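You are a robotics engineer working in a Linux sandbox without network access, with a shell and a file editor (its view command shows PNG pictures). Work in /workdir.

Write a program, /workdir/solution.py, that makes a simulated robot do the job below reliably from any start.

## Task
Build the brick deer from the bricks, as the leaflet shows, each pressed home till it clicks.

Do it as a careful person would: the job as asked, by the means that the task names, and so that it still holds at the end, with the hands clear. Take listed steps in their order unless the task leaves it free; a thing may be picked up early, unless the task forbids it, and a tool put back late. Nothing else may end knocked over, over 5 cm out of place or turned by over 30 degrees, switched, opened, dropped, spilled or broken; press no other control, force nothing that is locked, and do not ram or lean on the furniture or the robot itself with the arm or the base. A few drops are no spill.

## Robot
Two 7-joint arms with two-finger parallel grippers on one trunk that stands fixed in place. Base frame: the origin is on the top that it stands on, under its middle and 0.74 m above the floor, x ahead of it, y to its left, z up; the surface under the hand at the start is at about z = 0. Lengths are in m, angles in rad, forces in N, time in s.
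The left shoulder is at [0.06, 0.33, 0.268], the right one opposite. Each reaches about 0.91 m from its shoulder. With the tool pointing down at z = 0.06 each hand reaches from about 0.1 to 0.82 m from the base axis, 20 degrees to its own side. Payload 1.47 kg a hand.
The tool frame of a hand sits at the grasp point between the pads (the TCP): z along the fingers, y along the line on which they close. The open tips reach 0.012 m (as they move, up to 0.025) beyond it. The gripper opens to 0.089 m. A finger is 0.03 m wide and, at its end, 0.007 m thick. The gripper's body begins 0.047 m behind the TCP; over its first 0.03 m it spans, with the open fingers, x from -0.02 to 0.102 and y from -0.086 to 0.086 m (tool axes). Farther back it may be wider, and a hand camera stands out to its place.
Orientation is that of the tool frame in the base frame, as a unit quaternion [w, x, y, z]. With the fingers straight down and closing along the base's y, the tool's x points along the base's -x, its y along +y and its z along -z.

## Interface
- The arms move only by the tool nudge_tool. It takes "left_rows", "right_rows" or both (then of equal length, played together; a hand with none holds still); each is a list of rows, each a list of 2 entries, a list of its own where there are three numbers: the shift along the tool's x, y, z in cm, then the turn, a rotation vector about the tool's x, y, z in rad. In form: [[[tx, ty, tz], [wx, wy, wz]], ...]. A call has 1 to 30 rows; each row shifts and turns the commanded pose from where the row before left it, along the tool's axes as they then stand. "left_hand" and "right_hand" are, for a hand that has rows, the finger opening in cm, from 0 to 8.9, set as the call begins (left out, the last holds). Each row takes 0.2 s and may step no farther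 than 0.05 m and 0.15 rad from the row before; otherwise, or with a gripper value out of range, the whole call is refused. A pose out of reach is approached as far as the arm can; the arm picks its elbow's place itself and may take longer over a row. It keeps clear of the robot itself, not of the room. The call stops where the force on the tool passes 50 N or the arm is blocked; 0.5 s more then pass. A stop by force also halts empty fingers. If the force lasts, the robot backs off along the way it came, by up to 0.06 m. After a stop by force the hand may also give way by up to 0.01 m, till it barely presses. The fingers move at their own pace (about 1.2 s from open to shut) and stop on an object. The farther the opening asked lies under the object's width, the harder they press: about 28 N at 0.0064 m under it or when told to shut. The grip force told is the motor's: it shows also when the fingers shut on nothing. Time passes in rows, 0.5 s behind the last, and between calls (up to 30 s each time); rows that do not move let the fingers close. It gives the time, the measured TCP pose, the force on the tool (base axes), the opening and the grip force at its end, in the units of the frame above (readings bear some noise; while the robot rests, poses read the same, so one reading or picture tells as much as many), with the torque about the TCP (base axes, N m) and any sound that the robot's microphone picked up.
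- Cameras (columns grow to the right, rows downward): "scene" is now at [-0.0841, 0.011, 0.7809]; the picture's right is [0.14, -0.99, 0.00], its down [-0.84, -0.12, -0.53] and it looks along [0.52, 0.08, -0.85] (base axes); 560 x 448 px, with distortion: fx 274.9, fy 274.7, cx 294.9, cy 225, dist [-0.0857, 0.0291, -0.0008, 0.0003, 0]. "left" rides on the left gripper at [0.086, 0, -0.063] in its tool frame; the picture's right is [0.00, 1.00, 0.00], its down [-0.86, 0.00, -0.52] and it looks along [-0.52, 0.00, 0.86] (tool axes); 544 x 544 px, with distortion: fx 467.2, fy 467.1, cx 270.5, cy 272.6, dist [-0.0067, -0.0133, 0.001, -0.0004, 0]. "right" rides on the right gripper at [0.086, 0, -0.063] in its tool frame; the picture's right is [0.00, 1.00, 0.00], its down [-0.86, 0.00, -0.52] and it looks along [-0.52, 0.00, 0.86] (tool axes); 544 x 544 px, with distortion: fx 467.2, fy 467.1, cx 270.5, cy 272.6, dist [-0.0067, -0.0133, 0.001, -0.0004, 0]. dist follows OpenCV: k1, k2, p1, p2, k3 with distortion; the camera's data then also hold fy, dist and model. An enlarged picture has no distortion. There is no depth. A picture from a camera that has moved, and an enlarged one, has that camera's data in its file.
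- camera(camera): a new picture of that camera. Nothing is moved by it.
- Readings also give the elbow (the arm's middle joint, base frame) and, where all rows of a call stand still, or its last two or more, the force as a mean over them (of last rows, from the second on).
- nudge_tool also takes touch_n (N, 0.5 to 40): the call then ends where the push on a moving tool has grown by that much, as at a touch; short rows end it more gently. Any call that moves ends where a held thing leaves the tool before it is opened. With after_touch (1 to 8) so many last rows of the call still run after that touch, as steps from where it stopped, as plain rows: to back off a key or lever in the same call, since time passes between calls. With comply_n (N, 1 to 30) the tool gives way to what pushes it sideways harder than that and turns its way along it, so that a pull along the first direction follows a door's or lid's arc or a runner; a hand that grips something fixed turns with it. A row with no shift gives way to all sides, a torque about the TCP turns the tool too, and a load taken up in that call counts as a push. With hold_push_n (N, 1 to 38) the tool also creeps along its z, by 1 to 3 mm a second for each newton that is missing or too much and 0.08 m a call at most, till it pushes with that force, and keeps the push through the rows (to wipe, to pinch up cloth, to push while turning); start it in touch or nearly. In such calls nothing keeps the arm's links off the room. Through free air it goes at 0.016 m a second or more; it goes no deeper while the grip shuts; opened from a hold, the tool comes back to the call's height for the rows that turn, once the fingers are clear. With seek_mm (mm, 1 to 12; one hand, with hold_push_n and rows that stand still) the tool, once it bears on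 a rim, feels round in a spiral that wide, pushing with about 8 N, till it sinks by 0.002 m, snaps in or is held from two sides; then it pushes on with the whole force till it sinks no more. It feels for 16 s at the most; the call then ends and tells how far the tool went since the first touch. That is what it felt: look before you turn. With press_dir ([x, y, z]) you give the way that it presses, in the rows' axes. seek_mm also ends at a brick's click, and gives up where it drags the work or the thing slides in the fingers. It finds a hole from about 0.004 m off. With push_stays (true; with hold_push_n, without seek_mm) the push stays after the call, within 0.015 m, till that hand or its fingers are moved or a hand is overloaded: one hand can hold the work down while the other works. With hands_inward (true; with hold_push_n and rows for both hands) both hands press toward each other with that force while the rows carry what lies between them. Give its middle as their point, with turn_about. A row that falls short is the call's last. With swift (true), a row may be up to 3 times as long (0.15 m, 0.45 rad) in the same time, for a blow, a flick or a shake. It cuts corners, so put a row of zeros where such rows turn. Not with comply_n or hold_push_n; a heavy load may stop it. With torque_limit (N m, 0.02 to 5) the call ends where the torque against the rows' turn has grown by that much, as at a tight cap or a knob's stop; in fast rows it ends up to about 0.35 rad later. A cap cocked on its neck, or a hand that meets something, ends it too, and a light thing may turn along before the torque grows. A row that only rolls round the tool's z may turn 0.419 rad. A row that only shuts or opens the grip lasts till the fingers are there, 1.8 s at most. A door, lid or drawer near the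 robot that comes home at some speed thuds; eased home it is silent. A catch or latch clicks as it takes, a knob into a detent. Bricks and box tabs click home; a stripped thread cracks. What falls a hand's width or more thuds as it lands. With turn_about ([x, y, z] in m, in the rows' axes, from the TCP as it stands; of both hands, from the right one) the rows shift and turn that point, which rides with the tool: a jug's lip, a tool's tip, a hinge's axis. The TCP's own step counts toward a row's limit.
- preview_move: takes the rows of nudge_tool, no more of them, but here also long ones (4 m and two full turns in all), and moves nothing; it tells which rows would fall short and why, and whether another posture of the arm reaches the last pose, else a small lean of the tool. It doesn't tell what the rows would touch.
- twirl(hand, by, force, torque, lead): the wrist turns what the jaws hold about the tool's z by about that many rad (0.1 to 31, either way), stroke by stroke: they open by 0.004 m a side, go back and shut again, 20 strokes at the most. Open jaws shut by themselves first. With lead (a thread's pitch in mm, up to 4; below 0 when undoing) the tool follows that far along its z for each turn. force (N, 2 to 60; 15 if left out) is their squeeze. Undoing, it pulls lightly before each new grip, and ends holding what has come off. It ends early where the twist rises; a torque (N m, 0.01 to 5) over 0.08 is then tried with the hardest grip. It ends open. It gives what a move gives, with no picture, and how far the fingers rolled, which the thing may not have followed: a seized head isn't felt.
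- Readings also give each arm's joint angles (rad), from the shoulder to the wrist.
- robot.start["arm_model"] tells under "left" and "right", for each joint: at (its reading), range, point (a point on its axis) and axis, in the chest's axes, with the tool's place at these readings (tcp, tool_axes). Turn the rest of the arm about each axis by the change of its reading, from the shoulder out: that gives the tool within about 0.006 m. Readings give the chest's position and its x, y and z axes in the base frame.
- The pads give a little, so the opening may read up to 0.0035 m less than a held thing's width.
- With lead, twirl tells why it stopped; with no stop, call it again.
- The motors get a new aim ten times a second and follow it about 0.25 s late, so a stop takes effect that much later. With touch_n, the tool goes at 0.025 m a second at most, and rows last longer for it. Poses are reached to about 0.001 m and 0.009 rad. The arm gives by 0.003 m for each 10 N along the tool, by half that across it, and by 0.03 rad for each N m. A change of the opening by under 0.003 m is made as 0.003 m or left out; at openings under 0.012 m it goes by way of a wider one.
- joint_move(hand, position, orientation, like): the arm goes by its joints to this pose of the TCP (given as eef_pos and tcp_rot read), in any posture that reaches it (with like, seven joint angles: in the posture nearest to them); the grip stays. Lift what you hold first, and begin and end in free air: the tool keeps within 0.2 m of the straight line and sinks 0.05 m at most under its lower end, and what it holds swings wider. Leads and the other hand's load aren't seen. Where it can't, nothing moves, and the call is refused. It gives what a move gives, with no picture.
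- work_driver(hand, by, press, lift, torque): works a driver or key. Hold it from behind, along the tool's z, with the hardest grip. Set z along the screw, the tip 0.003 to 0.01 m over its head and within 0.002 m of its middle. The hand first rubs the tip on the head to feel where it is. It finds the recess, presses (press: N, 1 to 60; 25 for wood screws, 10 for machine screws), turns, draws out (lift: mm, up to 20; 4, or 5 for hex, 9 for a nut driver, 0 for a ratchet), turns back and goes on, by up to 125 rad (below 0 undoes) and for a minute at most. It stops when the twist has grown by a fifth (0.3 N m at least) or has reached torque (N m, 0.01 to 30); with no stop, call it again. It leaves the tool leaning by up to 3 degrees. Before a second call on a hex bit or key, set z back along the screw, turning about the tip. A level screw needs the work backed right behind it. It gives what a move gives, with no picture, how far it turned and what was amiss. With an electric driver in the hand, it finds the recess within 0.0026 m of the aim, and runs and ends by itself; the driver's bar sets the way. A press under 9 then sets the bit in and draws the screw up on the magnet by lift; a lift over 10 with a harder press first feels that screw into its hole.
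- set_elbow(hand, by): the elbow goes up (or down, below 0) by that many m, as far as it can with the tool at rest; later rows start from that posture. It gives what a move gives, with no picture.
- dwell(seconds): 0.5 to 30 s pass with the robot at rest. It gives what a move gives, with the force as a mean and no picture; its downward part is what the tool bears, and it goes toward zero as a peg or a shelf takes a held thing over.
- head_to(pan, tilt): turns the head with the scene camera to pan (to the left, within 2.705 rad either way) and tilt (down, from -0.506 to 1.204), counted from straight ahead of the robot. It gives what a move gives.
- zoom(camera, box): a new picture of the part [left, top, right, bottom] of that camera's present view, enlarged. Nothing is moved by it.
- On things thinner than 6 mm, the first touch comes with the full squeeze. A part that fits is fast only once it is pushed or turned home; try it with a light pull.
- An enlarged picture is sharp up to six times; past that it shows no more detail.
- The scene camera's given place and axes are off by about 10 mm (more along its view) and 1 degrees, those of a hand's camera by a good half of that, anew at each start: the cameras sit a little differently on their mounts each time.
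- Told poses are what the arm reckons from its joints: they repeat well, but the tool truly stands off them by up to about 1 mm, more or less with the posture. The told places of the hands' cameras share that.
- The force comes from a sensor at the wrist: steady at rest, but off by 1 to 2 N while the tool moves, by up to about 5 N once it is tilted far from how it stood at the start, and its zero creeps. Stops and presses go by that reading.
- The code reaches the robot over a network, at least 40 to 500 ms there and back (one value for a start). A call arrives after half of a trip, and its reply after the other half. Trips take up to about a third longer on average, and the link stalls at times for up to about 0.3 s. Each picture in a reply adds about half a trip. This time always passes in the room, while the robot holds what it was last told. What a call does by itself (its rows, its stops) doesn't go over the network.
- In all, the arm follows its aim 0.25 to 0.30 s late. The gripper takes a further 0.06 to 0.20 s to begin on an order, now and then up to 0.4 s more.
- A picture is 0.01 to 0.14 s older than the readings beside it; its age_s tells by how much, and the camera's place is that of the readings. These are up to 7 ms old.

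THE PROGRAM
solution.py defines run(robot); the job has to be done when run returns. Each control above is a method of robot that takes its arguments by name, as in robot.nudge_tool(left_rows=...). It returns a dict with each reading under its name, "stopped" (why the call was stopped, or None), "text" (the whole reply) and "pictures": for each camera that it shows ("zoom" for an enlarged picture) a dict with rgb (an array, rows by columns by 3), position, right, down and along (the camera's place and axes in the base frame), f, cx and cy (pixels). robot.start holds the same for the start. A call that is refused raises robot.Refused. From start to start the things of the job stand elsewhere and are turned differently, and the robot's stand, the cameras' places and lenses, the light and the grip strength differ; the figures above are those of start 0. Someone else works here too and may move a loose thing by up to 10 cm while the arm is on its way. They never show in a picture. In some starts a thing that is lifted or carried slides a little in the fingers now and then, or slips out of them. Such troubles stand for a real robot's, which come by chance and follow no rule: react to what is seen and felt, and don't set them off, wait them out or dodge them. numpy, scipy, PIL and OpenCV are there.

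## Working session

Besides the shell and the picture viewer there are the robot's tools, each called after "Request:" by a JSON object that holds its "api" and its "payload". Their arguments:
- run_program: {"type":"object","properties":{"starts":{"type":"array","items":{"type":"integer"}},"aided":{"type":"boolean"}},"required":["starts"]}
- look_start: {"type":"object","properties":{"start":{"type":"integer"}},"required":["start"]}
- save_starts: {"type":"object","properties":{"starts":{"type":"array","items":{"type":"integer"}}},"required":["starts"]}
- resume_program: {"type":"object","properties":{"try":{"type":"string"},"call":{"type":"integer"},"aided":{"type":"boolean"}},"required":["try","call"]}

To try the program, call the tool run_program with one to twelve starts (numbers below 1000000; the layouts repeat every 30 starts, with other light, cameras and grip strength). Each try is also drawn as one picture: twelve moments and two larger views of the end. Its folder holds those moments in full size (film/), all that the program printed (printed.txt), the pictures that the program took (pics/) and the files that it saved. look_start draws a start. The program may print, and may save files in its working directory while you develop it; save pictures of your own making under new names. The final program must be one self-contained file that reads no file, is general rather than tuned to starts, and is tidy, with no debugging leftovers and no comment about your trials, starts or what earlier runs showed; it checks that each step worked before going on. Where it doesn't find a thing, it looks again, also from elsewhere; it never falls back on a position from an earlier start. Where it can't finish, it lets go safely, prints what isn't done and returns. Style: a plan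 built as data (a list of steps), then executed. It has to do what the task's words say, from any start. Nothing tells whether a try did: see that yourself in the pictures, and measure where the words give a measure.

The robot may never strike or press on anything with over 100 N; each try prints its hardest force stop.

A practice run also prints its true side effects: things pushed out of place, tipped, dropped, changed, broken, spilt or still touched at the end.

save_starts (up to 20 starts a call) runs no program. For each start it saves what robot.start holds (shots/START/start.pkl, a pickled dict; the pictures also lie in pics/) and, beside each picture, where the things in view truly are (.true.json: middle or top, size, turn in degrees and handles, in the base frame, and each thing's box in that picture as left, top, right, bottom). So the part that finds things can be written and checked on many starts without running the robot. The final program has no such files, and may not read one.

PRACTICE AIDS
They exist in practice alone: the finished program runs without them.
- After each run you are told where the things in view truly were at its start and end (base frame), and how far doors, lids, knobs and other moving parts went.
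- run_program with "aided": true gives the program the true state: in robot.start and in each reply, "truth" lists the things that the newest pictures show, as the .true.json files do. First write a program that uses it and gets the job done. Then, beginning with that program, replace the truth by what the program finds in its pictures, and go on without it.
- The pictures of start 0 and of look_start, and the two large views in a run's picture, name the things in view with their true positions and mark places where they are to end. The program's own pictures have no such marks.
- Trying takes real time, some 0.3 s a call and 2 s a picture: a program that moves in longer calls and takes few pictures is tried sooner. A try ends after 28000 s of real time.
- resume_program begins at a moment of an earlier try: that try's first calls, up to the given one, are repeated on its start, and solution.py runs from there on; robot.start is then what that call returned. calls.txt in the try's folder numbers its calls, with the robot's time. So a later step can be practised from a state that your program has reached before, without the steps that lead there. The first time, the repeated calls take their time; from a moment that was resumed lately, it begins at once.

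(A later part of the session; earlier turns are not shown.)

```bash
cd /workdir && ls && wc -l src/*.py && cat build.sh
```

```text
build.sh
dev.py
devlog.py
dv.py
e1.py
e2.py
e3.py
exp_common.py
kin0.py
last.sh
mktruth.py
mont.py
ovl.py
pics
rp.py
runs
shots
solution.py
src
start0
t1.py
t2.py
t3.py
t4.py
t5.py
t6.py
t7.py
t8.py
tab.py
tri.py
truth_data.py
   72 src/10_base.py
   26 src/15_plan.py
  126 src/20_solids.py
  210 src/30_vision.py
  291 src/40_arms.py
   85 src/45_rig.py
  129 src/50_room.py
  106 src/55_bricks.py
   79 src/60_table.py
  283 src/65_lookout.py
  145 src/70_moves.py
  239 src/80_builder.py
 1791 total
#!/bin/bash
# [FINAL=1] build.sh [extra files appended for experiments]
cd /workdir; python3 - "$@" <<'P'
import glob,sys,os
text='\n\n'.join(open(f).read().rstrip('\n')+'\n' for f in sorted(glob.glob('src/*.py')))
if os.environ.get('FINAL'):
    text=''.join(l for l in text.splitlines(True) if not l.rstrip().endswith('#dev'))
else:
    text+='\n\n'+open('devlog.py').read()
open('dev.py','w').write(text)
for f in sys.argv[1:]: text+='\n\n'+open(f).read()
open('solution.py','w').write(text)
P
```

```bash
cd /workdir && cat src/10_base.py src/15_plan.py src/20_solids.py src/30_vision.py
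```

```text
"""Builds the brick deer of the leaflet on its base plate."""

import itertools
from collections import Counter, namedtuple

import cv2
import numpy as np
from scipy.ndimage import binary_fill_holes
from scipy.optimize import least_squares
from scipy.sparse.csgraph import dijkstra
from scipy.spatial.transform import Rotation

PITCH = 0.016
BRICK = 0.0192
PLATE = 0.0064
STUD_HEIGHT = 0.00415
STUD_RADIUS = 0.0046
BORE_RADIUS = 0.00292
PLAY = 0.00025
SLOPE_LIP = 0.004


# ---------------------------------------------------------------- poses

def pose(position=(0, 0, 0), turn=(0, 0, 0)):
    """A 4x4 pose from a position and a rotation vector."""
    result = np.eye(4)
    result[:3, :3] = cv2.Rodrigues(np.array(turn, float))[0]
    result[:3, 3] = position
    return result


def flat(x, y, yaw, z=0.0):
    return pose((x, y, z), (0, 0, yaw))


def inverse(frame):
    result = np.eye(4)
    result[:3, :3] = frame[:3, :3].T
    result[:3, 3] = -frame[:3, :3].T @ frame[:3, 3]
    return result


def apply(frame, points):
    return np.asarray(points) @ frame[:3, :3].T + frame[:3, 3]


def turn_of(frame):
    return Rotation.from_matrix(frame[..., :3, :3]).as_rotvec()


def yaw_of(frame):
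    return np.arctan2(frame[1, 0], frame[0, 0])


def raised(frame, height):
    return pose((0, 0, height)) @ frame


def gap(first, second):
    """Distance and angle between two poses."""
    step = inverse(first) @ second
    return np.linalg.norm(step[:3, 3]), np.linalg.norm(turn_of(step))


def unit(vectors):
    return vectors / np.maximum(np.linalg.norm(vectors, axis=-1, keepdims=True), 1e-12)


def nearest(frames, frame):
    """The one of these poses that is turned least against a given one."""
    return max(frames, key=lambda other: (other[:3, :3] * frame[:3, :3]).sum())
# ---------------------------------------------------------------- the plan

# The leaflet's steps: the brick, its middle on the base plate (in studs; x runs from the tail to the head),
# the height of its underside (in plates) and whether it lies crosswise.
Step = namedtuple("Step", "name kind x y level crosswise")
PLAN = [
    Step("hind hoof", "black 2x2", -2, 0, 1, False),
    Step("front hoof", "black 2x2", 2, 0, 1, False),
    Step("hind leg", "brown 2x2", -2, 0, 4, False),
    Step("front leg", "brown 2x2", 2, 0, 4, False),
    Step("body", "brown 2x6", 0, 0, 7, False),
    Step("tail", "white slope", -2, 0, 10, False),
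    Step("chest", "white 2x2", 2, 0, 10, False),
    Step("neck", "brown 2x2", 2, 0, 13, False),
    Step("head", "brown 2x3", 2.5, 0, 16, False),
    Step("brow", "brown 2x4 plate", 2, 0, 19, True),
    Step("right antler's stem", "beige 1x2", 2, -1.5, 20, False),
    Step("left antler's stem", "beige 1x2", 2, 1.5, 20, False),
    Step("right antler's top", "beige 1x4 plate", 2, -1.5, 23, False),
    Step("left antler's top", "beige 1x4 plate", 2, 1.5, 23, False),
]


def seat_of(step):
    """Where a step's brick belongs, in the base plate's frame."""
    return flat(step.x * PITCH, step.y * PITCH, step.crosswise * np.pi / 2, step.level * PLATE)
# ---------------------------------------------------------------- solids

class Solid:
    """A convex (x, z) profile drawn out along y, with hollow studs on it and points along its edges."""

    def __init__(self, profile, width, studs=(), spacing=0.002):
        profile = np.array(profile, float)
        count = len(profile)
        self.corners = np.array([(x, side * width / 2, z) for side in (-1, 1) for x, z in profile])
        self.studs = np.array(studs, float).reshape(-1, 3)
        sides = unit(np.roll(profile, -1, 0) - profile)
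        self.normals = np.array([(dz, 0, -dx) for dx, dz in sides] + [(0, 1, 0), (0, -1, 0)], float)
        self.offsets = (self.corners @ self.normals.T).max(0)
        self.low, self.high = self.corners.min(0), self.corners.max(0)
        self.size = self.high - self.low
        self.middle = (self.low + self.high) / 2
        pairs = [(i, i + count) for i in range(count)]
        pairs += [(i + k, (i + 1) % count + k) for i in range(count) for k in (0, count)]
        points, tangents = [], []
        for a, b in self.corners[np.array(pairs)]:
            steps = max(int(np.linalg.norm(b - a) / spacing), 2)
            points.append(a + np.outer((np.arange(steps) + 0.5) / steps, b - a))
            tangents.append(np.tile(unit(b - a), (steps, 1)))
        straight = sum(map(len, points))
        hull = [self.corners]
        for stud in self.studs:
            for radius in (BORE_RADIUS, STUD_RADIUS):
                steps = max(int(6 * radius / spacing), 6)
                angle = (np.arange(steps) + 0.5) * 2 * np.pi / steps
                ring = np.c_[np.cos(angle), np.sin(angle), 0 * angle]
                points.append(stud + radius * ring + (0, 0, STUD_HEIGHT))
                tangents.append(np.cross((0, 0, 1), ring))
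            hull.append(points[-1])
        self.points, self.tangents, self.hull = np.vstack(points), np.vstack(tangents), np.vstack(hull)
        self.on_stud = np.arange(len(self.points)) >= straight

    def hides(self, eye, points):
        """Which of the points are hidden from the eye (all in the solid's own frame)."""
        rays = eye - points
        rays = unit(rays)
        reach = np.linalg.norm(eye - points, axis=1)
        room = self.offsets - 0.00005 - points @ self.normals.T
        rate = rays @ self.normals.T
        cut = room / np.where(np.abs(rate) < 1e-9, 1e-9, rate)
        enter = np.where(rate <= -1e-9, cut, 0).max(1)
        leave = np.minimum(np.where(rate > -1e-9, cut, np.inf).min(1), reach)
        hidden = leave > np.maximum(enter, 0)
        if len(self.studs):
            rise = np.where(np.abs(rays[:, 2]) < 1e-6, 1e-6, rays[:, 2])
            ends = (self.high[2] + np.array([[0], [STUD_HEIGHT - 0.0002]]) - points[:, 2]) / rise
            first, last = np.maximum(ends.min(0), 0), ends.max(0)
            test = np.flatnonzero(~hidden & (last > 0))
            apart = self.studs[None, :, :2] - points[test, None, :2]
            way = rays[test, None, :2]
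            closest = (apart * way).sum(2) / np.maximum((way * way).sum(2), 1e-9)
            closest = np.clip(closest, first[test, None], last[test, None])
            hidden[test] = (np.linalg.norm(apart - closest[..., None] * way, axis=2) < STUD_RADIUS + 0.0003).any(1)
        return hidden


def block(length, width, height, studs=(), spacing=0.002):
    half = length / 2
    return Solid([(-half, 0), (half, 0), (half, height), (-half, height)], width, studs, spacing)


def studded(columns, rows, height, spacing=0.002):
    studs = [((i - (columns - 1) / 2) * PITCH, (j - (rows - 1) / 2) * PITCH, height)
             for i in range(columns) for j in range(rows)]
    return block(columns * PITCH - 2 * PLAY, rows * PITCH - 2 * PLAY, height, studs, spacing)


def sloped():
    half = PITCH - PLAY
    profile = [(-half, 0), (half, 0), (half, SLOPE_LIP), (0, BRICK), (-half, BRICK)]
    return Solid(profile, 2 * half, [(-PITCH / 2, side * PITCH / 2, BRICK) for side in (-1, 1)])


Body = namedtuple("Body", "solid pose")
Kind = namedtuple("Kind", "solid colour symmetry")

BASE = studded(10, 6, PLATE, 0.003)
TWO_BY_TWO = studded(2, 2, BRICK)
KINDS = {
    "black 2x2": Kind(TWO_BY_TWO, "black", 4),
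    "brown 2x2": Kind(TWO_BY_TWO, "brown", 4),
    "white 2x2": Kind(TWO_BY_TWO, "white", 4),
    "white slope": Kind(sloped(), "white", 1),
    "brown 2x3": Kind(studded(3, 2, BRICK), "brown", 2),
    "brown 2x6": Kind(studded(6, 2, BRICK), "brown", 2),
    "brown 2x4 plate": Kind(studded(4, 2, PLATE), "brown", 2),
    "beige 1x2": Kind(studded(2, 1, BRICK), "beige", 2),
    "beige 1x4 plate": Kind(studded(4, 1, PLATE), "beige", 2),
}


def finger_reach(opening):
    """How far the fingertips stand beyond the TCP; they swing on 55 mm links."""
    return np.sqrt(0.055 ** 2 - (opening / 2 - 0.009) ** 2) - 0.03


PAD = block(0.031, 0.008, 0.07, spacing=0.05)
RIB = block(0.02, 0.015, 0.06, spacing=0.05)
KNUCKLE = block(0.03, 0.05, 0.05, spacing=0.05)


def fingers(tool, opening):
    """The fingers as bodies, for what they hide from a camera."""
    bodies = []
    for side in (-1, 1):
        for solid, behind in ((PAD, 0.0), (RIB, 0.009), (KNUCKLE, 0.036)):
            place = (0, side * (opening + solid.size[1]) / 2, finger_reach(opening) - behind - solid.size[2])
            bodies.append(Body(solid, tool @ pose(place)))
    return bodies


def moved(frame, bodies):
    return [Body(body.solid, frame @ body.pose) for body in bodies]


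def hidden_by(bodies, eye, points):
    hidden = np.zeros(len(points), bool)
    for body in bodies:
        back = inverse(body.pose)
        rest = np.flatnonzero(~hidden)
        hidden[rest] = body.solid.hides(apply(back, eye), apply(back, points[rest]))
    return hidden
# ---------------------------------------------------------------- pictures and edge fitting

def told_pose(picture):
    frame = np.eye(4)
    axes = np.c_[picture["right"], picture["down"], picture["along"]]
    frame[:3, :3] = Rotation.from_matrix(axes).as_matrix()
    frame[:3, 3] = picture["position"]
    return frame


class Camera:
    """A pinhole camera at a place."""

    def __init__(self, picture, frame):
        self.f = picture["f"]
        self.centre = np.array([picture["cx"], picture["cy"]])
        self.shape = np.array(np.shape(picture["rgb"])[1::-1])
        self.pose = frame

    @property
    def eye(self):
        return self.pose[:3, 3]

    def project(self, points):
        local = (points - self.eye) @ self.pose[:3, :3]
        return self.centre + self.f * local[..., :2] / np.maximum(local[..., 2:], 1e-3)

    def rays(self, pixels):
        return (np.asarray(pixels, float) - self.centre) / self.f @ self.pose[:3, :2].T + self.pose[:3, 2]

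    def ground(self, pixels, height=0.0):
        """Where the rays of these pixels meet a level plane."""
        rays = self.rays(pixels)
        return self.eye + rays * (height - self.eye[2]) / np.minimum(rays[..., 2:], -1e-3)

    def pixels(self, step=1):
        return np.dstack(np.meshgrid(*(np.arange((step - 1) / 2, size, step) for size in self.shape)))

    def shows(self, pixels, margin=3):
        return ((pixels >= margin) & (pixels <= self.shape - 1 - margin)).all(-1)

    def scale(self, point):
        """Pixels to the metre at this point."""
        return self.f / np.maximum((point - self.eye) @ self.pose[:3, 2], 0.02)

    def normals(self, points, tangents):
        along = unit(self.project(points + 1e-4 * tangents) - self.project(points))
        return np.stack([-along[..., 1], along[..., 0]], -1)

    def meets(self, balls, rays):
        """Which of these rays run into any of the balls."""
        apart = balls[:, :3] - self.eye
        spare = (apart ** 2).sum(1) - balls[:, 3] ** 2
        return (unit(rays) @ apart[spare > 0].T > np.sqrt(spare[spare > 0])).any(-1)

    def mask(self, bodies=(), balls=None):
        """The pixels that show any of these bodies or balls."""
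        mask = np.zeros(self.shape[::-1], np.uint8)
        if balls is not None:
            coarse = self.meets(balls, self.rays(self.pixels(4))).astype(np.uint8)
            mask = cv2.resize(coarse, mask.shape[::-1], interpolation=cv2.INTER_NEAREST)
        for body in bodies:
            points = apply(body.pose, np.vstack([body.solid.hull, body.solid.points]))
            points = points[(points - self.eye) @ self.pose[:3, 2] > 0.015]
            if len(points) > 2:
                cv2.fillConvexPoly(mask, cv2.convexHull(np.round(self.project(points)).astype(np.int32)), 1)
        return mask > 0


class View(Camera):
    """A picture without distortion, with its camera and its edge strengths."""

    def __init__(self, picture, correction=np.eye(4), tint=1.0):
        self.told = told_pose(picture)
        super().__init__(picture, self.told @ correction)
        self.rgb = np.asarray(picture["rgb"])
        if picture.get("dist") is not None:
            lens = np.array([[self.f, 0, picture["cx"]], [0, picture["fy"], picture["cy"]], [0, 0, 1]])
            ideal = np.array([[self.f, 0, picture["cx"]], [0, self.f, picture["cy"]], [0, 0, 1]])
            maps = cv2.initUndistortRectifyMap(lens, np.array(picture["dist"], float), None, ideal,
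                                               self.rgb.shape[1::-1], cv2.CV_32FC1)
            self.rgb = cv2.remap(self.rgb, *maps, cv2.INTER_CUBIC, borderMode=cv2.BORDER_REPLICATE)
        self.smooth = cv2.GaussianBlur(np.float32(self.rgb / tint), (0, 0), 0.8)
        across = cv2.Scharr(self.smooth, -1, 1, 0, scale=1 / 32)
        down = cv2.Scharr(self.smooth, -1, 0, 1, scale=1 / 32)
        self.tensor = np.dstack([(across * across).sum(2), (across * down).sum(2), (down * down).sum(2)])
        self.slope = np.sqrt(self.tensor[..., 0] + self.tensor[..., 2])
        self.noise = max(float(np.percentile(self.slope, 35)), 0.4)
        self.blocked = np.zeros(self.slope.shape, bool)

    def clear(self, pixels, margin=3):
        """Which of these pixels are in the picture and not blocked."""
        columns, rows = np.moveaxis(np.clip(np.round(pixels), 0, self.shape - 1).astype(int), -1, 0)
        return self.shows(pixels, margin) & ~self.blocked[rows, columns]

    def greenness(self):
        red, green, blue = np.moveaxis(self.smooth, -1, 0)
        return (green - np.maximum(red, blue)) / (green + 15)

    def edge_strength(self, pixels, normals):
        """Strength of an edge across these normals, in units of the picture's grain."""
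        xx, xy, yy = np.moveaxis(sample(self.tensor, pixels), -1, 0)
        across = xx * normals[..., 0] ** 2 + 2 * xy * normals[..., 0] * normals[..., 1] + yy * normals[..., 1] ** 2
        return np.sqrt(np.maximum(across - 2 * (xx + yy - across), 0)) / self.noise


def sample(image, pixels):
    listed = pixels.reshape(-1, 2).astype(np.float32)
    padded = np.zeros((len(listed) // 1024 + 1, 1024, 2), np.float32)
    padded.reshape(-1, 2)[:len(listed)] = listed
    values = cv2.remap(image, padded, None, cv2.INTER_LINEAR)
    return values.reshape(-1, *image.shape[2:])[:len(listed)].reshape(pixels.shape[:-1] + image.shape[2:])


def grown(mask, margin):
    size = 2 * int(round(margin)) + 1
    return cv2.dilate(mask.astype(np.uint8), cv2.getStructuringElement(cv2.MORPH_ELLIPSE, (size, size))) > 0


def blobs(mask, least):
    """The pixel lists of a mask's connected parts, largest first."""
    count, labels, facts, _ = cv2.connectedComponentsWithStats(mask.astype(np.uint8))
    order = [i for i in np.argsort(-facts[:, cv2.CC_STAT_AREA]) if i and facts[i, cv2.CC_STAT_AREA] >= least]
    return [np.argwhere(labels == i)[:, ::-1] for i in order]


NEAR_EDGE = 0.0012
Outline = namedtuple("Outline", "points tangents owner on_stud")
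Matches = namedtuple("Matches", "points normals targets weights")
Fit = namedtuple("Fit", "pose support outline agrees")


def outline(view, model, frame, covers=()):
    """The model's edge points that the view shows, in the model's frame."""
    points = np.vstack([apply(body.pose, body.solid.points) for body in model])
    tangents = np.vstack([body.solid.tangents @ body.pose[:3, :3].T for body in model])
    owner = np.concatenate([np.full(len(body.solid.points), i) for i, body in enumerate(model)])
    on_stud = np.concatenate([body.solid.on_stud for body in model])
    placed = apply(frame, points)
    end_on = np.abs((unit(placed - view.eye) * (tangents @ frame[:3, :3].T)).sum(1)) > 0.97
    keep = np.flatnonzero(view.clear(view.project(placed), 4) & ~end_on)
    keep = keep[~hidden_by(moved(frame, model) + list(covers), view.eye, placed[keep])]
    return Outline(points[keep], tangents[keep], owner[keep], on_stud[keep])


def match_edges(view, lines, frame, reach):
    """For each outline point, the likeliest edge within reach pixels along its normal."""
    placed = apply(frame, lines.points)
    pixels = view.project(placed)
    normals = view.normals(placed, lines.tangents @ frame[:3, :3].T)
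    steps = np.arange(-np.ceil(reach) - 1, np.ceil(reach) + 2)
    tangents = normals[:, None, ::-1] * (1, -1)
    probes = pixels[:, None] + steps[:, None] * normals[:, None]
    strength = sum(view.edge_strength(probes + side * tangents, normals[:, None]) for side in (-1.5, 0, 1.5)) / 3
    inner = strength[:, 1:-1]
    peak = (inner >= strength[:, :-2]) & (inner > strength[:, 2:]) & (inner > 1.5)
    clarity = inner ** 2 / (inner ** 2 + 12)
    best = (peak * clarity * inner ** 0.25 * np.exp(-(steps[1:-1] / reach) ** 2)).argmax(1)
    rows = np.arange(len(best))
    before, here, after = (strength[rows, best + k] for k in range(3))
    shift = steps[best + 1] + 0.5 * (before - after) / np.minimum(before - 2 * here + after, -1e-6) * peak[rows, best]
    return Matches(lines.points, normals, (normals * pixels).sum(1) + shift, peak[rows, best] * clarity[rows, best])


def misses(view, matches, frame):
    return (view.project(apply(frame, matches.points)) * matches.normals).sum(1) - matches.targets


def best_shift(view, lines, frame, reach, step):
    """The pose, shifted by up to reach along its x and y, in which an outline lies best on the edges."""
    count = int(reach / step) + 1
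    shifts = np.array(list(itertools.product(*[np.linspace(-reach, reach, 2 * count + 1)] * 2, [0])))
    some = slice(None, None, len(lines.points) // 400 + 1)
    placed = apply(frame, lines.points[some])
    normals = view.normals(placed, lines.tangents[some] @ frame[:3, :3].T)
    strength = view.edge_strength(view.project(placed + (shifts @ frame[:3, :3].T)[:, None]), normals) ** 2
    weights = np.where(lines.on_stud[some], 1.0, 2.0)
    return frame @ pose(shifts[(strength / (strength + 20) @ weights).argmax()])


def fit(view, model, guess, freedom, reach, covers=()):
    """Moves a model onto the picture's edges.

    freedom: how far (m, rad) it is expected to be from the guess along and about its own axes;
    reach: how far (m) from their places its edges are first looked for.
    """
    stiffness = np.diag(np.maximum(freedom, 1e-7) ** -2.0)
    scale = view.scale(apply(guess, apply(model[-1].pose, model[-1].solid.middle)))
    finest = max(2.0, 0.0004 * scale)
    if reach > NEAR_EDGE:
        lines = outline(view, model, guess, covers)
        guess = best_shift(view, lines, guess, reach, max(2 / scale, reach / 16)) if len(lines.points) else guess
    frame, change = guess, np.zeros(6)
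    widths = np.geomspace(max(min(reach, NEAR_EDGE) * scale, finest), finest, 5)
    for stage, width in enumerate(widths):
        if stage % 2 == 0:
            lines = outline(view, model, frame, covers)
            if len(lines.points) < 12:
                return Fit(guess, 0.0, lines, np.zeros(len(lines.points)))
        matches = match_edges(view, lines, frame, width)
        for tolerance in (1.2 * width, 0.9 * width, 0.7 * width):
            error = misses(view, matches, frame)
            nudged = [misses(view, matches, frame @ pose(step[:3], step[3:])) for step in 1e-5 * np.eye(6)]
            slopes = (np.transpose(nudged) - error[:, None]) / 1e-5
            weights = matches.weights * np.maximum(1 - (error / tolerance) ** 2, 0) ** 2 / width ** 2
            change -= np.linalg.solve(slopes.T @ (weights[:, None] * slopes) + stiffness,
                                      slopes.T @ (weights * error) + stiffness @ change)
            frame = guess @ pose(change[:3], change[3:])
    agrees = matches.weights * np.exp(-(misses(view, matches, frame) / (0.7 * finest)) ** 2)
    return Fit(frame, float(agrees.mean()), lines, agrees)
```

```bash
cd /workdir && cat src/40_arms.py src/45_rig.py
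```

```text
# ---------------------------------------------------------------- the arms

# Balls that cover an upright arm: link, then x, y (towards the other arm) and z from the shoulder, and radius.
LINK_BALLS = np.array([
    (0, 0, 0, -0.265, 0.06), (0, 0, 0, -0.2, 0.05), (0, 0, 0, -0.14, 0.05), (0, 0, 0, -0.07, 0.05),
    (0, 0, 0, 0, 0.055), (1, 0, 0.075, 0, 0.052), (1, 0, 0.08, 0.06, 0.048), (1, 0, 0.075, 0.135, 0.05),
    (1, 0, 0, 0.135, 0.052), (1, 0, 0, 0.19, 0.048), (2, 0.02, 0, 0.245, 0.05), (2, 0.0525, 0, 0.293, 0.052),
    (3, 0.0525, -0.072, 0.293, 0.048), (3, 0.015, -0.072, 0.345, 0.045), (3, -0.025, -0.07, 0.4, 0.047),
    (3, -0.025, 0, 0.41, 0.045), (3, -0.025, 0, 0.47, 0.042), (4, -0.025, -0.005, 0.52, 0.042),
    (4, -0.025, -0.045, 0.575, 0.038), (4, -0.025, -0.055, 0.6355, 0.04), (5, -0.025, 0, 0.6355, 0.043),
    (5, -0.065, 0, 0.635, 0.043), (5, -0.101, 0, 0.63, 0.045), (5, -0.101, 0, 0.69, 0.042)])
TRUNK_BALLS = slice(0, 10)
OUTER_BALLS = slice(19, None)
SWIVELS = (0.0, -0.35, 0.35, -0.7, 0.7, -1.1, 1.1)
WRIST_REACH = 0.725
JOINT_STIFFNESS = np.array((1500, 1500, 1000, 1000, 1000, 800, 800))
PARKED = (-0.04, -0.42, 0.3, 1.28, 0.14, 2.2)


def downward(point, yaw, lean=0.0):
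    """A tool pose with the fingers down and the camera towards yaw; lean tips the fingers to the camera's side."""
    return flat(point[0], point[1], yaw, point[2]) @ pose(turn=(np.pi, 0, 0)) @ pose(turn=(0, lean, 0))


def hand_balls(opening):
    """Balls (x, y, z, radius in the tool frame) that cover the gripper, its fingers and its camera."""
    half, tip = opening / 2, finger_reach(opening)
    balls = [(0, 0, -0.14, 0.042), (0.086, 0, -0.066, 0.022), (0.07, 0, -0.095, 0.016), (0.05, 0, -0.125, 0.016)]
    for side in (-1, 1):
        balls += [(0, side * 0.018, -0.1, 0.04), (0, side * 0.02, -0.066, 0.024),
                  (0, side * (half + 0.022), tip - 0.07, 0.022), (0, side * (half + 0.014), tip - 0.048, 0.016),
                  (0, side * (half + 0.008), tip - 0.03, 0.008), (0, side * (half + 0.007), tip - 0.019, 0.007)]
        balls += [(x, side * (half + 0.004), tip - back, 0.004)
                  for x in (-0.011, -0.004, 0.004, 0.011) for back in (0.004, 0.012, 0.022)]
    return np.array(balls)


def solid_balls(body):
    """Balls that fill a brick."""
    radius = min(body.solid.size.min(), PITCH) / 2
    spans = [np.linspace(low + radius, high - radius, int(round((high - low) / PITCH + 0.1)) or 1)
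             for low, high in zip(body.solid.low, body.solid.high)]
    centres = apply(body.pose, list(itertools.product(*spans)))
    return np.c_[centres, np.full(len(centres), radius + 0.003)]


class Arm:
    """Kinematics of one arm, for many postures at once, and what is known of its state."""

    def __init__(self, name, start):
        model, chest = start["arm_model"][name], np.array(start["chest position"])
        self.name = name
        self.side = 1 if name == "left" else -1
        self.axes, self.points = unit(np.array(model["axis"])), np.array(model["point"]) + chest
        upright = self.frames(-np.array([model["at"]]))[0]
        self.axes = np.einsum("nij,nj->ni", upright[:, :3, :3], self.axes)
        self.points = np.einsum("nij,nj->ni", upright[:, :3, :3], self.points) + upright[:, :3, 3]
        tool = pose(np.array(model["tcp"]) + chest)
        tool[:3, :3] = Rotation.from_matrix(np.transpose(model["tool_axes"])).as_matrix()
        self.tip = upright[-1] @ tool
        self.shoulder = self.points[0]
        self.limits = np.array(model["range"]) + np.outer((0.08, 0.08, 0.08, 0.05, 0.08, 0.08, 0.15), (1, -1))
        self.limits[3, 0] = 0.56
        self.read(start)
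        self.lens = start["pictures"][name]
        self.mount = inverse(self.tool) @ told_pose(self.lens)
        self.correction = np.eye(4)
        self.tint = np.ones(3)
        self.calibrated = False
        self.held = None

    def read(self, reply):
        w, x, y, z = reply[self.name + "_tcp_rot"]
        self.tool = pose(reply[self.name + "_eef_pos"], Rotation.from_quat((x, y, z, w)).as_rotvec())
        self.joints = np.array(reply[self.name + "_joint angles"])
        self.opening = float(np.clip(reply[self.name + "_gripper_width"], 0, 0.089))
        self.force = np.array(reply[self.name + "_wrist_force"])

    def frames(self, joints):
        result = np.zeros((len(joints), 7, 4, 4))
        result[..., 3, 3] = 1
        skew = np.cross(np.eye(3)[None], self.axes[:, None])
        sine, cosine = np.sin(joints)[..., None, None], np.cos(joints)[..., None, None]
        result[..., :3, :3] = np.eye(3) + sine * skew + (1 - cosine) * (skew @ skew)
        result[..., :3, 3] = self.points - np.einsum("nkij,kj->nki", result[..., :3, :3], self.points)
        for i in range(1, 7):
            result[:, i] = result[:, i - 1] @ result[:, i]
        return result

    def tools(self, joints):
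        return self.frames(joints)[:, -1] @ self.tip

    def rates(self, frames):
        """How the tool shifts and turns with each joint."""
        axes = np.einsum("nkij,kj->nki", frames[..., :3, :3], self.axes)
        points = np.einsum("nkij,kj->nki", frames[..., :3, :3], self.points) + frames[..., :3, 3]
        return np.concatenate([np.cross(axes, (frames[:, -1:] @ self.tip)[..., :3, 3] - points), axes], 2)

    def give(self, force):
        """The shift and turn by which the tool gives way to a force."""
        rates = self.rates(self.frames(self.joints[None]))[0]
        return (rates[:, :3] @ force / JOINT_STIFFNESS) @ rates

    def converge(self, joints, goals, rounds, keep_swivel=False):
        """Steps towards the goals with the least joint motion, as the robot does; also tells which arrived."""
        for count in range(rounds + 1):
            frames = self.frames(joints)
            tools = frames[:, -1] @ self.tip
            twist = goals[:, :3, :3] @ tools[:, :3, :3].transpose(0, 2, 1)
            error = np.c_[goals[:, :3, 3] - tools[:, :3, 3], 0.3 * turn_of(twist)]
            remaining = np.abs(error).max(1)
            if count == rounds or remaining.max() < 1e-5:
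                break
            rates = self.rates(frames) * (1, 1, 1, 0.3, 0.3, 0.3)
            if keep_swivel:
                rates[:, 2] = 0
            damping = (1e-6 + 0.02 * np.minimum(remaining, 0.1))[:, None, None] * np.eye(6)
            step = (rates @ np.linalg.solve(rates.transpose(0, 2, 1) @ rates + damping, error[..., None]))[..., 0]
            joints = joints + step * np.minimum(1, 0.5 / np.maximum(np.abs(step).max(1, keepdims=True), 1e-9))
            joints[:, :6] = np.clip(joints[:, :6], *self.limits[:6].T)
        return joints, (remaining < 3e-4) & (np.abs(joints[:, 6]) < self.limits[6, 1])

    def wrists(self, goals):
        return goals[:, :3, 3] - 0.247 * goals[:, :3, 2] - self.shoulder

    def postures(self, goals, swivels=SWIVELS):
        """Elbow-up postures that reach the goals, and the goal that each belongs to."""
        goals = np.array(goals).reshape(-1, 4, 4)
        wrists = self.wrists(goals)
        which = np.repeat(np.flatnonzero(np.linalg.norm(wrists, axis=1) < WRIST_REACH), len(swivels))
        if not len(which):
            return np.zeros((0, 7)), which
        joints = np.tile((0.0, 0.1, 0.0, 1.9, 0.0, 1.0, 0.0), (len(which), 1))
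        joints[:, 2] = np.resize(swivels, len(which))
        joints[:, 0] = np.arctan2(wrists[which, 1], wrists[which, 0]) * self.axes[0, 2] - joints[:, 2]
        rest = self.tools(joints)[:, :3, :3].transpose(0, 2, 1) @ goals[which, :3, :3]
        joints[:, 6] = np.arctan2(rest[:, 1, 0] - rest[:, 0, 1], rest[:, 0, 0] + rest[:, 1, 1]) * self.axes[6, 2]
        joints, _ = self.converge(joints, goals[which], 22, True)
        joints[:, 6] = (joints[:, 6] + np.pi) % (2 * np.pi) - np.pi
        joints, arrived = self.converge(joints, goals[which], 0, True)
        return joints[arrived], which[arrived]

    def balls(self, joints, opening, held=None):
        """Centres (postures x balls x 3) and radii of the balls that cover the arm and what it holds."""
        frames = self.frames(joints)
        links = frames[:, LINK_BALLS[:, 0].astype(int)]
        upright = self.shoulder + LINK_BALLS[:, 1:4] * (1, -self.side, 1)
        arm = np.einsum("nkij,kj->nki", links[..., :3, :3], upright) + links[..., :3, 3]
        local = hand_balls(opening) if held is None else np.vstack([hand_balls(opening), solid_balls(held)])
        tools = frames[:, -1] @ self.tip
        hand = local[:, :3] @ tools[:, :3, :3].transpose(0, 2, 1) + tools[:, None, :3, 3]
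        return np.concatenate([arm, hand], 1), np.r_[LINK_BALLS[:, 4], local[:, 3]]

    def parked(self):
        return np.r_[PARKED, np.clip(self.joints[6], *self.limits[6])]

    def cover(self, joints, margin):
        centres, radii = self.balls(joints[None], self.opening, self.held)
        return np.c_[centres[0], radii + margin]

    def camera(self, tool):
        return Camera(self.lens, tool @ self.mount @ self.correction)

    def facing(self, target, distance, yaw, lean):
        """A tool pose from which the hand's camera has the target in the middle of its picture."""
        tool = downward((0, 0, 0), yaw, lean)
        return pose(target - apply(tool @ self.mount, (0, 0, distance))) @ tool

    def strain(self, joints):
        """How awkward postures are: swivelled, or near the end of a joint's range."""
        spare = np.minimum(joints - self.limits[:, 0], self.limits[:, 1] - joints)
        return 0.3 * np.abs(joints[:, 2]) + 4 * np.maximum(0.3 - spare, 0).sum(1)

    def effort(self, first, second):
        return np.linalg.norm((second - first) * (1.5, 1.5, 1, 1, 0.6, 0.6, 0.4), axis=-1)


# ---------------------------------------------------------------- keeping clear of things

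Box = namedtuple("Box", "pose half margin")

ROOM_LOW, ROOM_HIGH = np.array((-0.36, -0.85, -1.0)), np.array((1.1, 0.85, 0.95))
TRAVEL_CLEARANCE = 0.008


def head_post(pan):
    """Boxes and balls that cover the post, which turns with the head."""
    frame = flat(0, 0, pan)
    boxes = [Box(frame @ pose((0, 0, 0.03)), (0.046, 0.046, 0.03), 0.006),
             Box(frame @ pose((0, 0, 0.107)), (0.092, 0.024, 0.018), 0.008)]
    pole = np.linspace((0.01, 0, 0.1, 0.035), (-0.16, 0, 0.7, 0.035), 16)
    balls = np.vstack([pole, (-0.13, 0, 0.8, 0.14)])
    return boxes, np.c_[apply(frame, balls[:, :3]), balls[:, 3]]


def box_around(body, margin=0.001):
    low, high = body.solid.hull.min(0), body.solid.hull.max(0)
    return Box(body.pose @ pose((low + high) / 2), (high - low) / 2, margin)


def box_distance(box, points):
    beyond = np.abs(apply(inverse(box.pose), points)) - box.half
    return np.linalg.norm(np.maximum(beyond, 0), axis=-1) + np.minimum(beyond.max(-1), 0) - box.margin


class Space:
    """What one arm has to keep clear of, with a given opening and load."""

    def __init__(self, arm, boxes, balls, opening, held=None):
        self.arm, self.opening, self.held = arm, opening, held
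        self.boxes, self.balls = boxes, balls

    def clearance(self, joints):
        """The least distance from anything, up to 5 cm, for each posture; that of the fingers counts fourfold."""
        centres, radii = self.arm.balls(joints, self.opening, self.held)
        trunk, outer = centres[:, TRUNK_BALLS], centres[:, OUTER_BALLS]
        own = np.linalg.norm(outer[:, :, None] - trunk[:, None], axis=3) - radii[OUTER_BALLS, None] - radii[TRUNK_BALLS]
        centres, radii = centres[:, 5:], radii[5:]
        fine = radii < 0.012
        room = np.minimum(centres - ROOM_LOW, ROOM_HIGH - centres).min(2)
        room = np.minimum(room, centres[..., 2] + np.where(fine, 0.01, -0.002)) - radii
        points, sizes, room = centres.reshape(-1, 3), np.tile(radii, len(joints)), np.minimum(room, 0.05).ravel()
        for box in self.boxes:
            span = np.linalg.norm(box.half) + box.margin + 0.11
            near = np.flatnonzero(((points - box.pose[:3, 3]) ** 2).sum(1) < span ** 2)
            room[near] = np.minimum(room[near], box_distance(box, points[near]) - sizes[near])
        balls = self.balls[:, :3]
        apart = np.sqrt(np.maximum((points ** 2).sum(1)[:, None] + (balls ** 2).sum(1) - 2 * points @ balls.T, 0))
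        room = np.minimum(room, (apart - self.balls[:, 3]).min(1) - sizes).reshape(len(joints), -1)
        return np.minimum((room * np.where(fine, 4, 1)).min(1), own.min((1, 2)) - 0.015)

    def glide(self, joints, goals):
        """Follows straight moves of the tool: the postures at their ends and the least clearance on the way."""
        if not len(joints):
            return joints, np.zeros(0)
        starts, room = self.arm.tools(joints), self.clearance(joints)
        shifts = goals[:, :3, 3] - starts[:, :3, 3]
        turns = turn_of(goals[:, :3, :3] @ starts[:, :3, :3].transpose(0, 2, 1))
        steps = int(max(np.linalg.norm(shifts, axis=1).max() / 0.012, np.linalg.norm(turns, axis=1).max() / 0.1)) + 1
        joints = joints.copy()
        for part in np.linspace(0, 1, steps + 1)[1:]:
            going = np.flatnonzero(room > 0)
            if not len(going):
                break
            between = starts[going].copy()
            between[:, :3, :3] = Rotation.from_rotvec(part * turns[going]).as_matrix() @ between[:, :3, :3]
            between[:, :3, 3] += part * shifts[going]
            joints[going], arrived = self.arm.converge(joints[going], between, 4)
            room[going] = np.where(arrived, np.minimum(room[going], self.clearance(joints[going])), -1)
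        return joints, room

    def joins(self, first, second):
        """Whether a straight move of the joints is clear; from a tight spot it must not get any tighter."""
        steps = int(np.abs((second - first) * (1.5, 1.5, 1, 1, 0.6, 0.6, 0.3)).max() / 0.03) + 3
        path = np.linspace(first, second, steps)
        wanted = min(TRAVEL_CLEARANCE, self.clearance(path[[0, -1]]).min() - 0.001)
        return self.clearance(path[2::5]).min() > wanted and self.clearance(path).min() > wanted

    def route(self, first, last, attempt=0):
        """Postures to go through from one posture to another, or None."""
        if self.joins(first, last):
            return [last]
        ends = np.array([first, last])
        nodes = [ends]
        for height in (0.04, 0.1, 0.2, 0.3):
            tools = raised(self.arm.tools(ends), height)
            nodes += [self.arm.converge(ends, tools, 12)[0], self.arm.converge(ends, tools, 12, True)[0]]
        chance = np.random.default_rng(attempt)
        blend = first + chance.random((260, 1)) * (last - first)
        spread = chance.normal(size=(260, 7)) * chance.uniform(0.1, 0.7 + 0.2 * attempt, (260, 1))
        nodes = np.clip(np.vstack(nodes + [blend + spread * (1, 1, 0.7, 1, 0.5, 1, 1)]), *self.arm.limits.T)
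        usable = (self.clearance(nodes) > TRAVEL_CLEARANCE + 0.003) & (self.arm.tools(nodes)[:, 2, 2] < -0.3)
        nodes = np.vstack([ends, nodes[2:][usable[2:]]])
        costs = self.arm.effort(nodes[:, None], nodes[None]) + 0.4
        costs[0, 1] = costs[1, 0] = 0
        checked = set()
        for _ in range(250):
            before = dijkstra(costs, indices=0, return_predecessors=True)[1]
            chain = [1]
            while before[chain[0]] >= 0:
                chain.insert(0, before[chain[0]])
            if chain[0] != 0:
                break
            for a, b in zip(chain, chain[1:]):
                if (a, b) not in checked and not self.joins(nodes[a], nodes[b]):
                    costs[a, b] = costs[b, a] = 0
                    break
                checked.add((a, b))
            else:
                return list(nodes[chain[1:]])
        return None
# ---------------------------------------------------------------- the robot's controls

STILL = [[0.0, 0.0, 0.0], [0.0, 0.0, 0.0]]
WIDE_OPEN = 0.089


class Setback(Exception):
    """Something did not go as planned; the step may be tried again."""


class BaseMoved(Setback):
    """The base plate has to be found again."""


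class Rig:
    """Calls the robot's controls and keeps the arms' state up to date."""

    def __init__(self, robot):
        self.robot = robot
        self.arms = [Arm(name, robot.start) for name in ("left", "right")]
        self.pan, self.tilt = robot.start["head pan, tilt"]
        self.calls = 0  #dev

    def other(self, arm):
        return self.arms[1 - self.arms.index(arm)]

    def call(self, control, **arguments):
        try:
            reply = getattr(self.robot, control)(**arguments)
        except self.robot.Refused as refusal:
            raise Setback(f"{control} was refused: {refusal}") from refusal
        self.calls += 1  #dev
        for arm in self.arms:
            arm.read(reply)
        self.pan, self.tilt = reply["head pan, tilt"]
        return reply

    def play(self, arm, rows, opening=None, **options):
        if opening is not None:
            options[arm.name + "_hand"] = float(np.clip(100 * opening, 0, 100 * WIDE_OPEN))
        return self.call("nudge_tool", **{arm.name + "_rows": rows}, **options)

    def glide(self, arm, goal, step=0.04, rest=2, **options):
        """Moves the tool in a straight line."""
        distance, angle = gap(arm.tool, goal)
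        count = min(int(max(distance / step, angle / 0.12)) + 1, 30 - rest)
        turn = turn_of(inverse(arm.tool) @ goal) / count
        shift = 100 * (goal[:3, 3] - arm.tool[:3, 3]) / count
        rows = [[((arm.tool @ pose(turn=i * turn))[:3, :3].T @ shift).tolist(), turn.tolist()] for i in range(count)]
        return self.play(arm, rows + [STILL] * rest, **options)

    def shift(self, arm, shift, turn=(0, 0, 0), step=0.002, **options):
        """Shifts and turns the tool a little, in the base's axes."""
        goal = pose(turn=turn) @ arm.tool
        goal[:3, 3] = arm.tool[:3, 3] + shift
        return self.glide(arm, goal, step, **options)

    def bear(self, arm, spot, change):
        """Changes the force on the tool while it stays over a spot; the arm would else give way sideways."""
        give = arm.give(change)
        return self.shift(arm, (spot - arm.tool[:3, 3]) * (0.5, 0.5, 0) - give[:3], -give[3:], 0.001)

    def set_fingers(self, arm, opening):
        return self.play(arm, [STILL] * 2, opening)

    def swing(self, arm, joints):
        """Moves the joints in a straight line, in pieces short enough for the robot to keep to it."""
        pieces = int(np.abs(joints - arm.joints)[:6].max() / 1.0) + 1
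        for posture in np.linspace(arm.joints, joints, pieces + 1)[1:]:
            tool = arm.tools(posture[None])[0]
            x, y, z, w = Rotation.from_matrix(tool[:3, :3]).as_quat().tolist()
            reply = self.call("joint_move", hand=arm.name, position=tool[:3, 3].tolist(), orientation=[w, x, y, z],
                              like=posture.tolist())
            if reply["stopped"]:
                raise Setback(f"the {arm.name} arm was stopped: {reply['stopped']}")

    def picture(self, camera, box=None):
        self.calls += 1  #dev
        dump(self)  #dev
        if box is None:
            return self.robot.camera(camera=camera)["pictures"][camera]
        return self.robot.zoom(camera=camera, box=[int(edge) for edge in box])["pictures"]["zoom"]

    def look(self, arm, box=None):
        return View(self.picture(arm.name, box), arm.correction, arm.tint)
```

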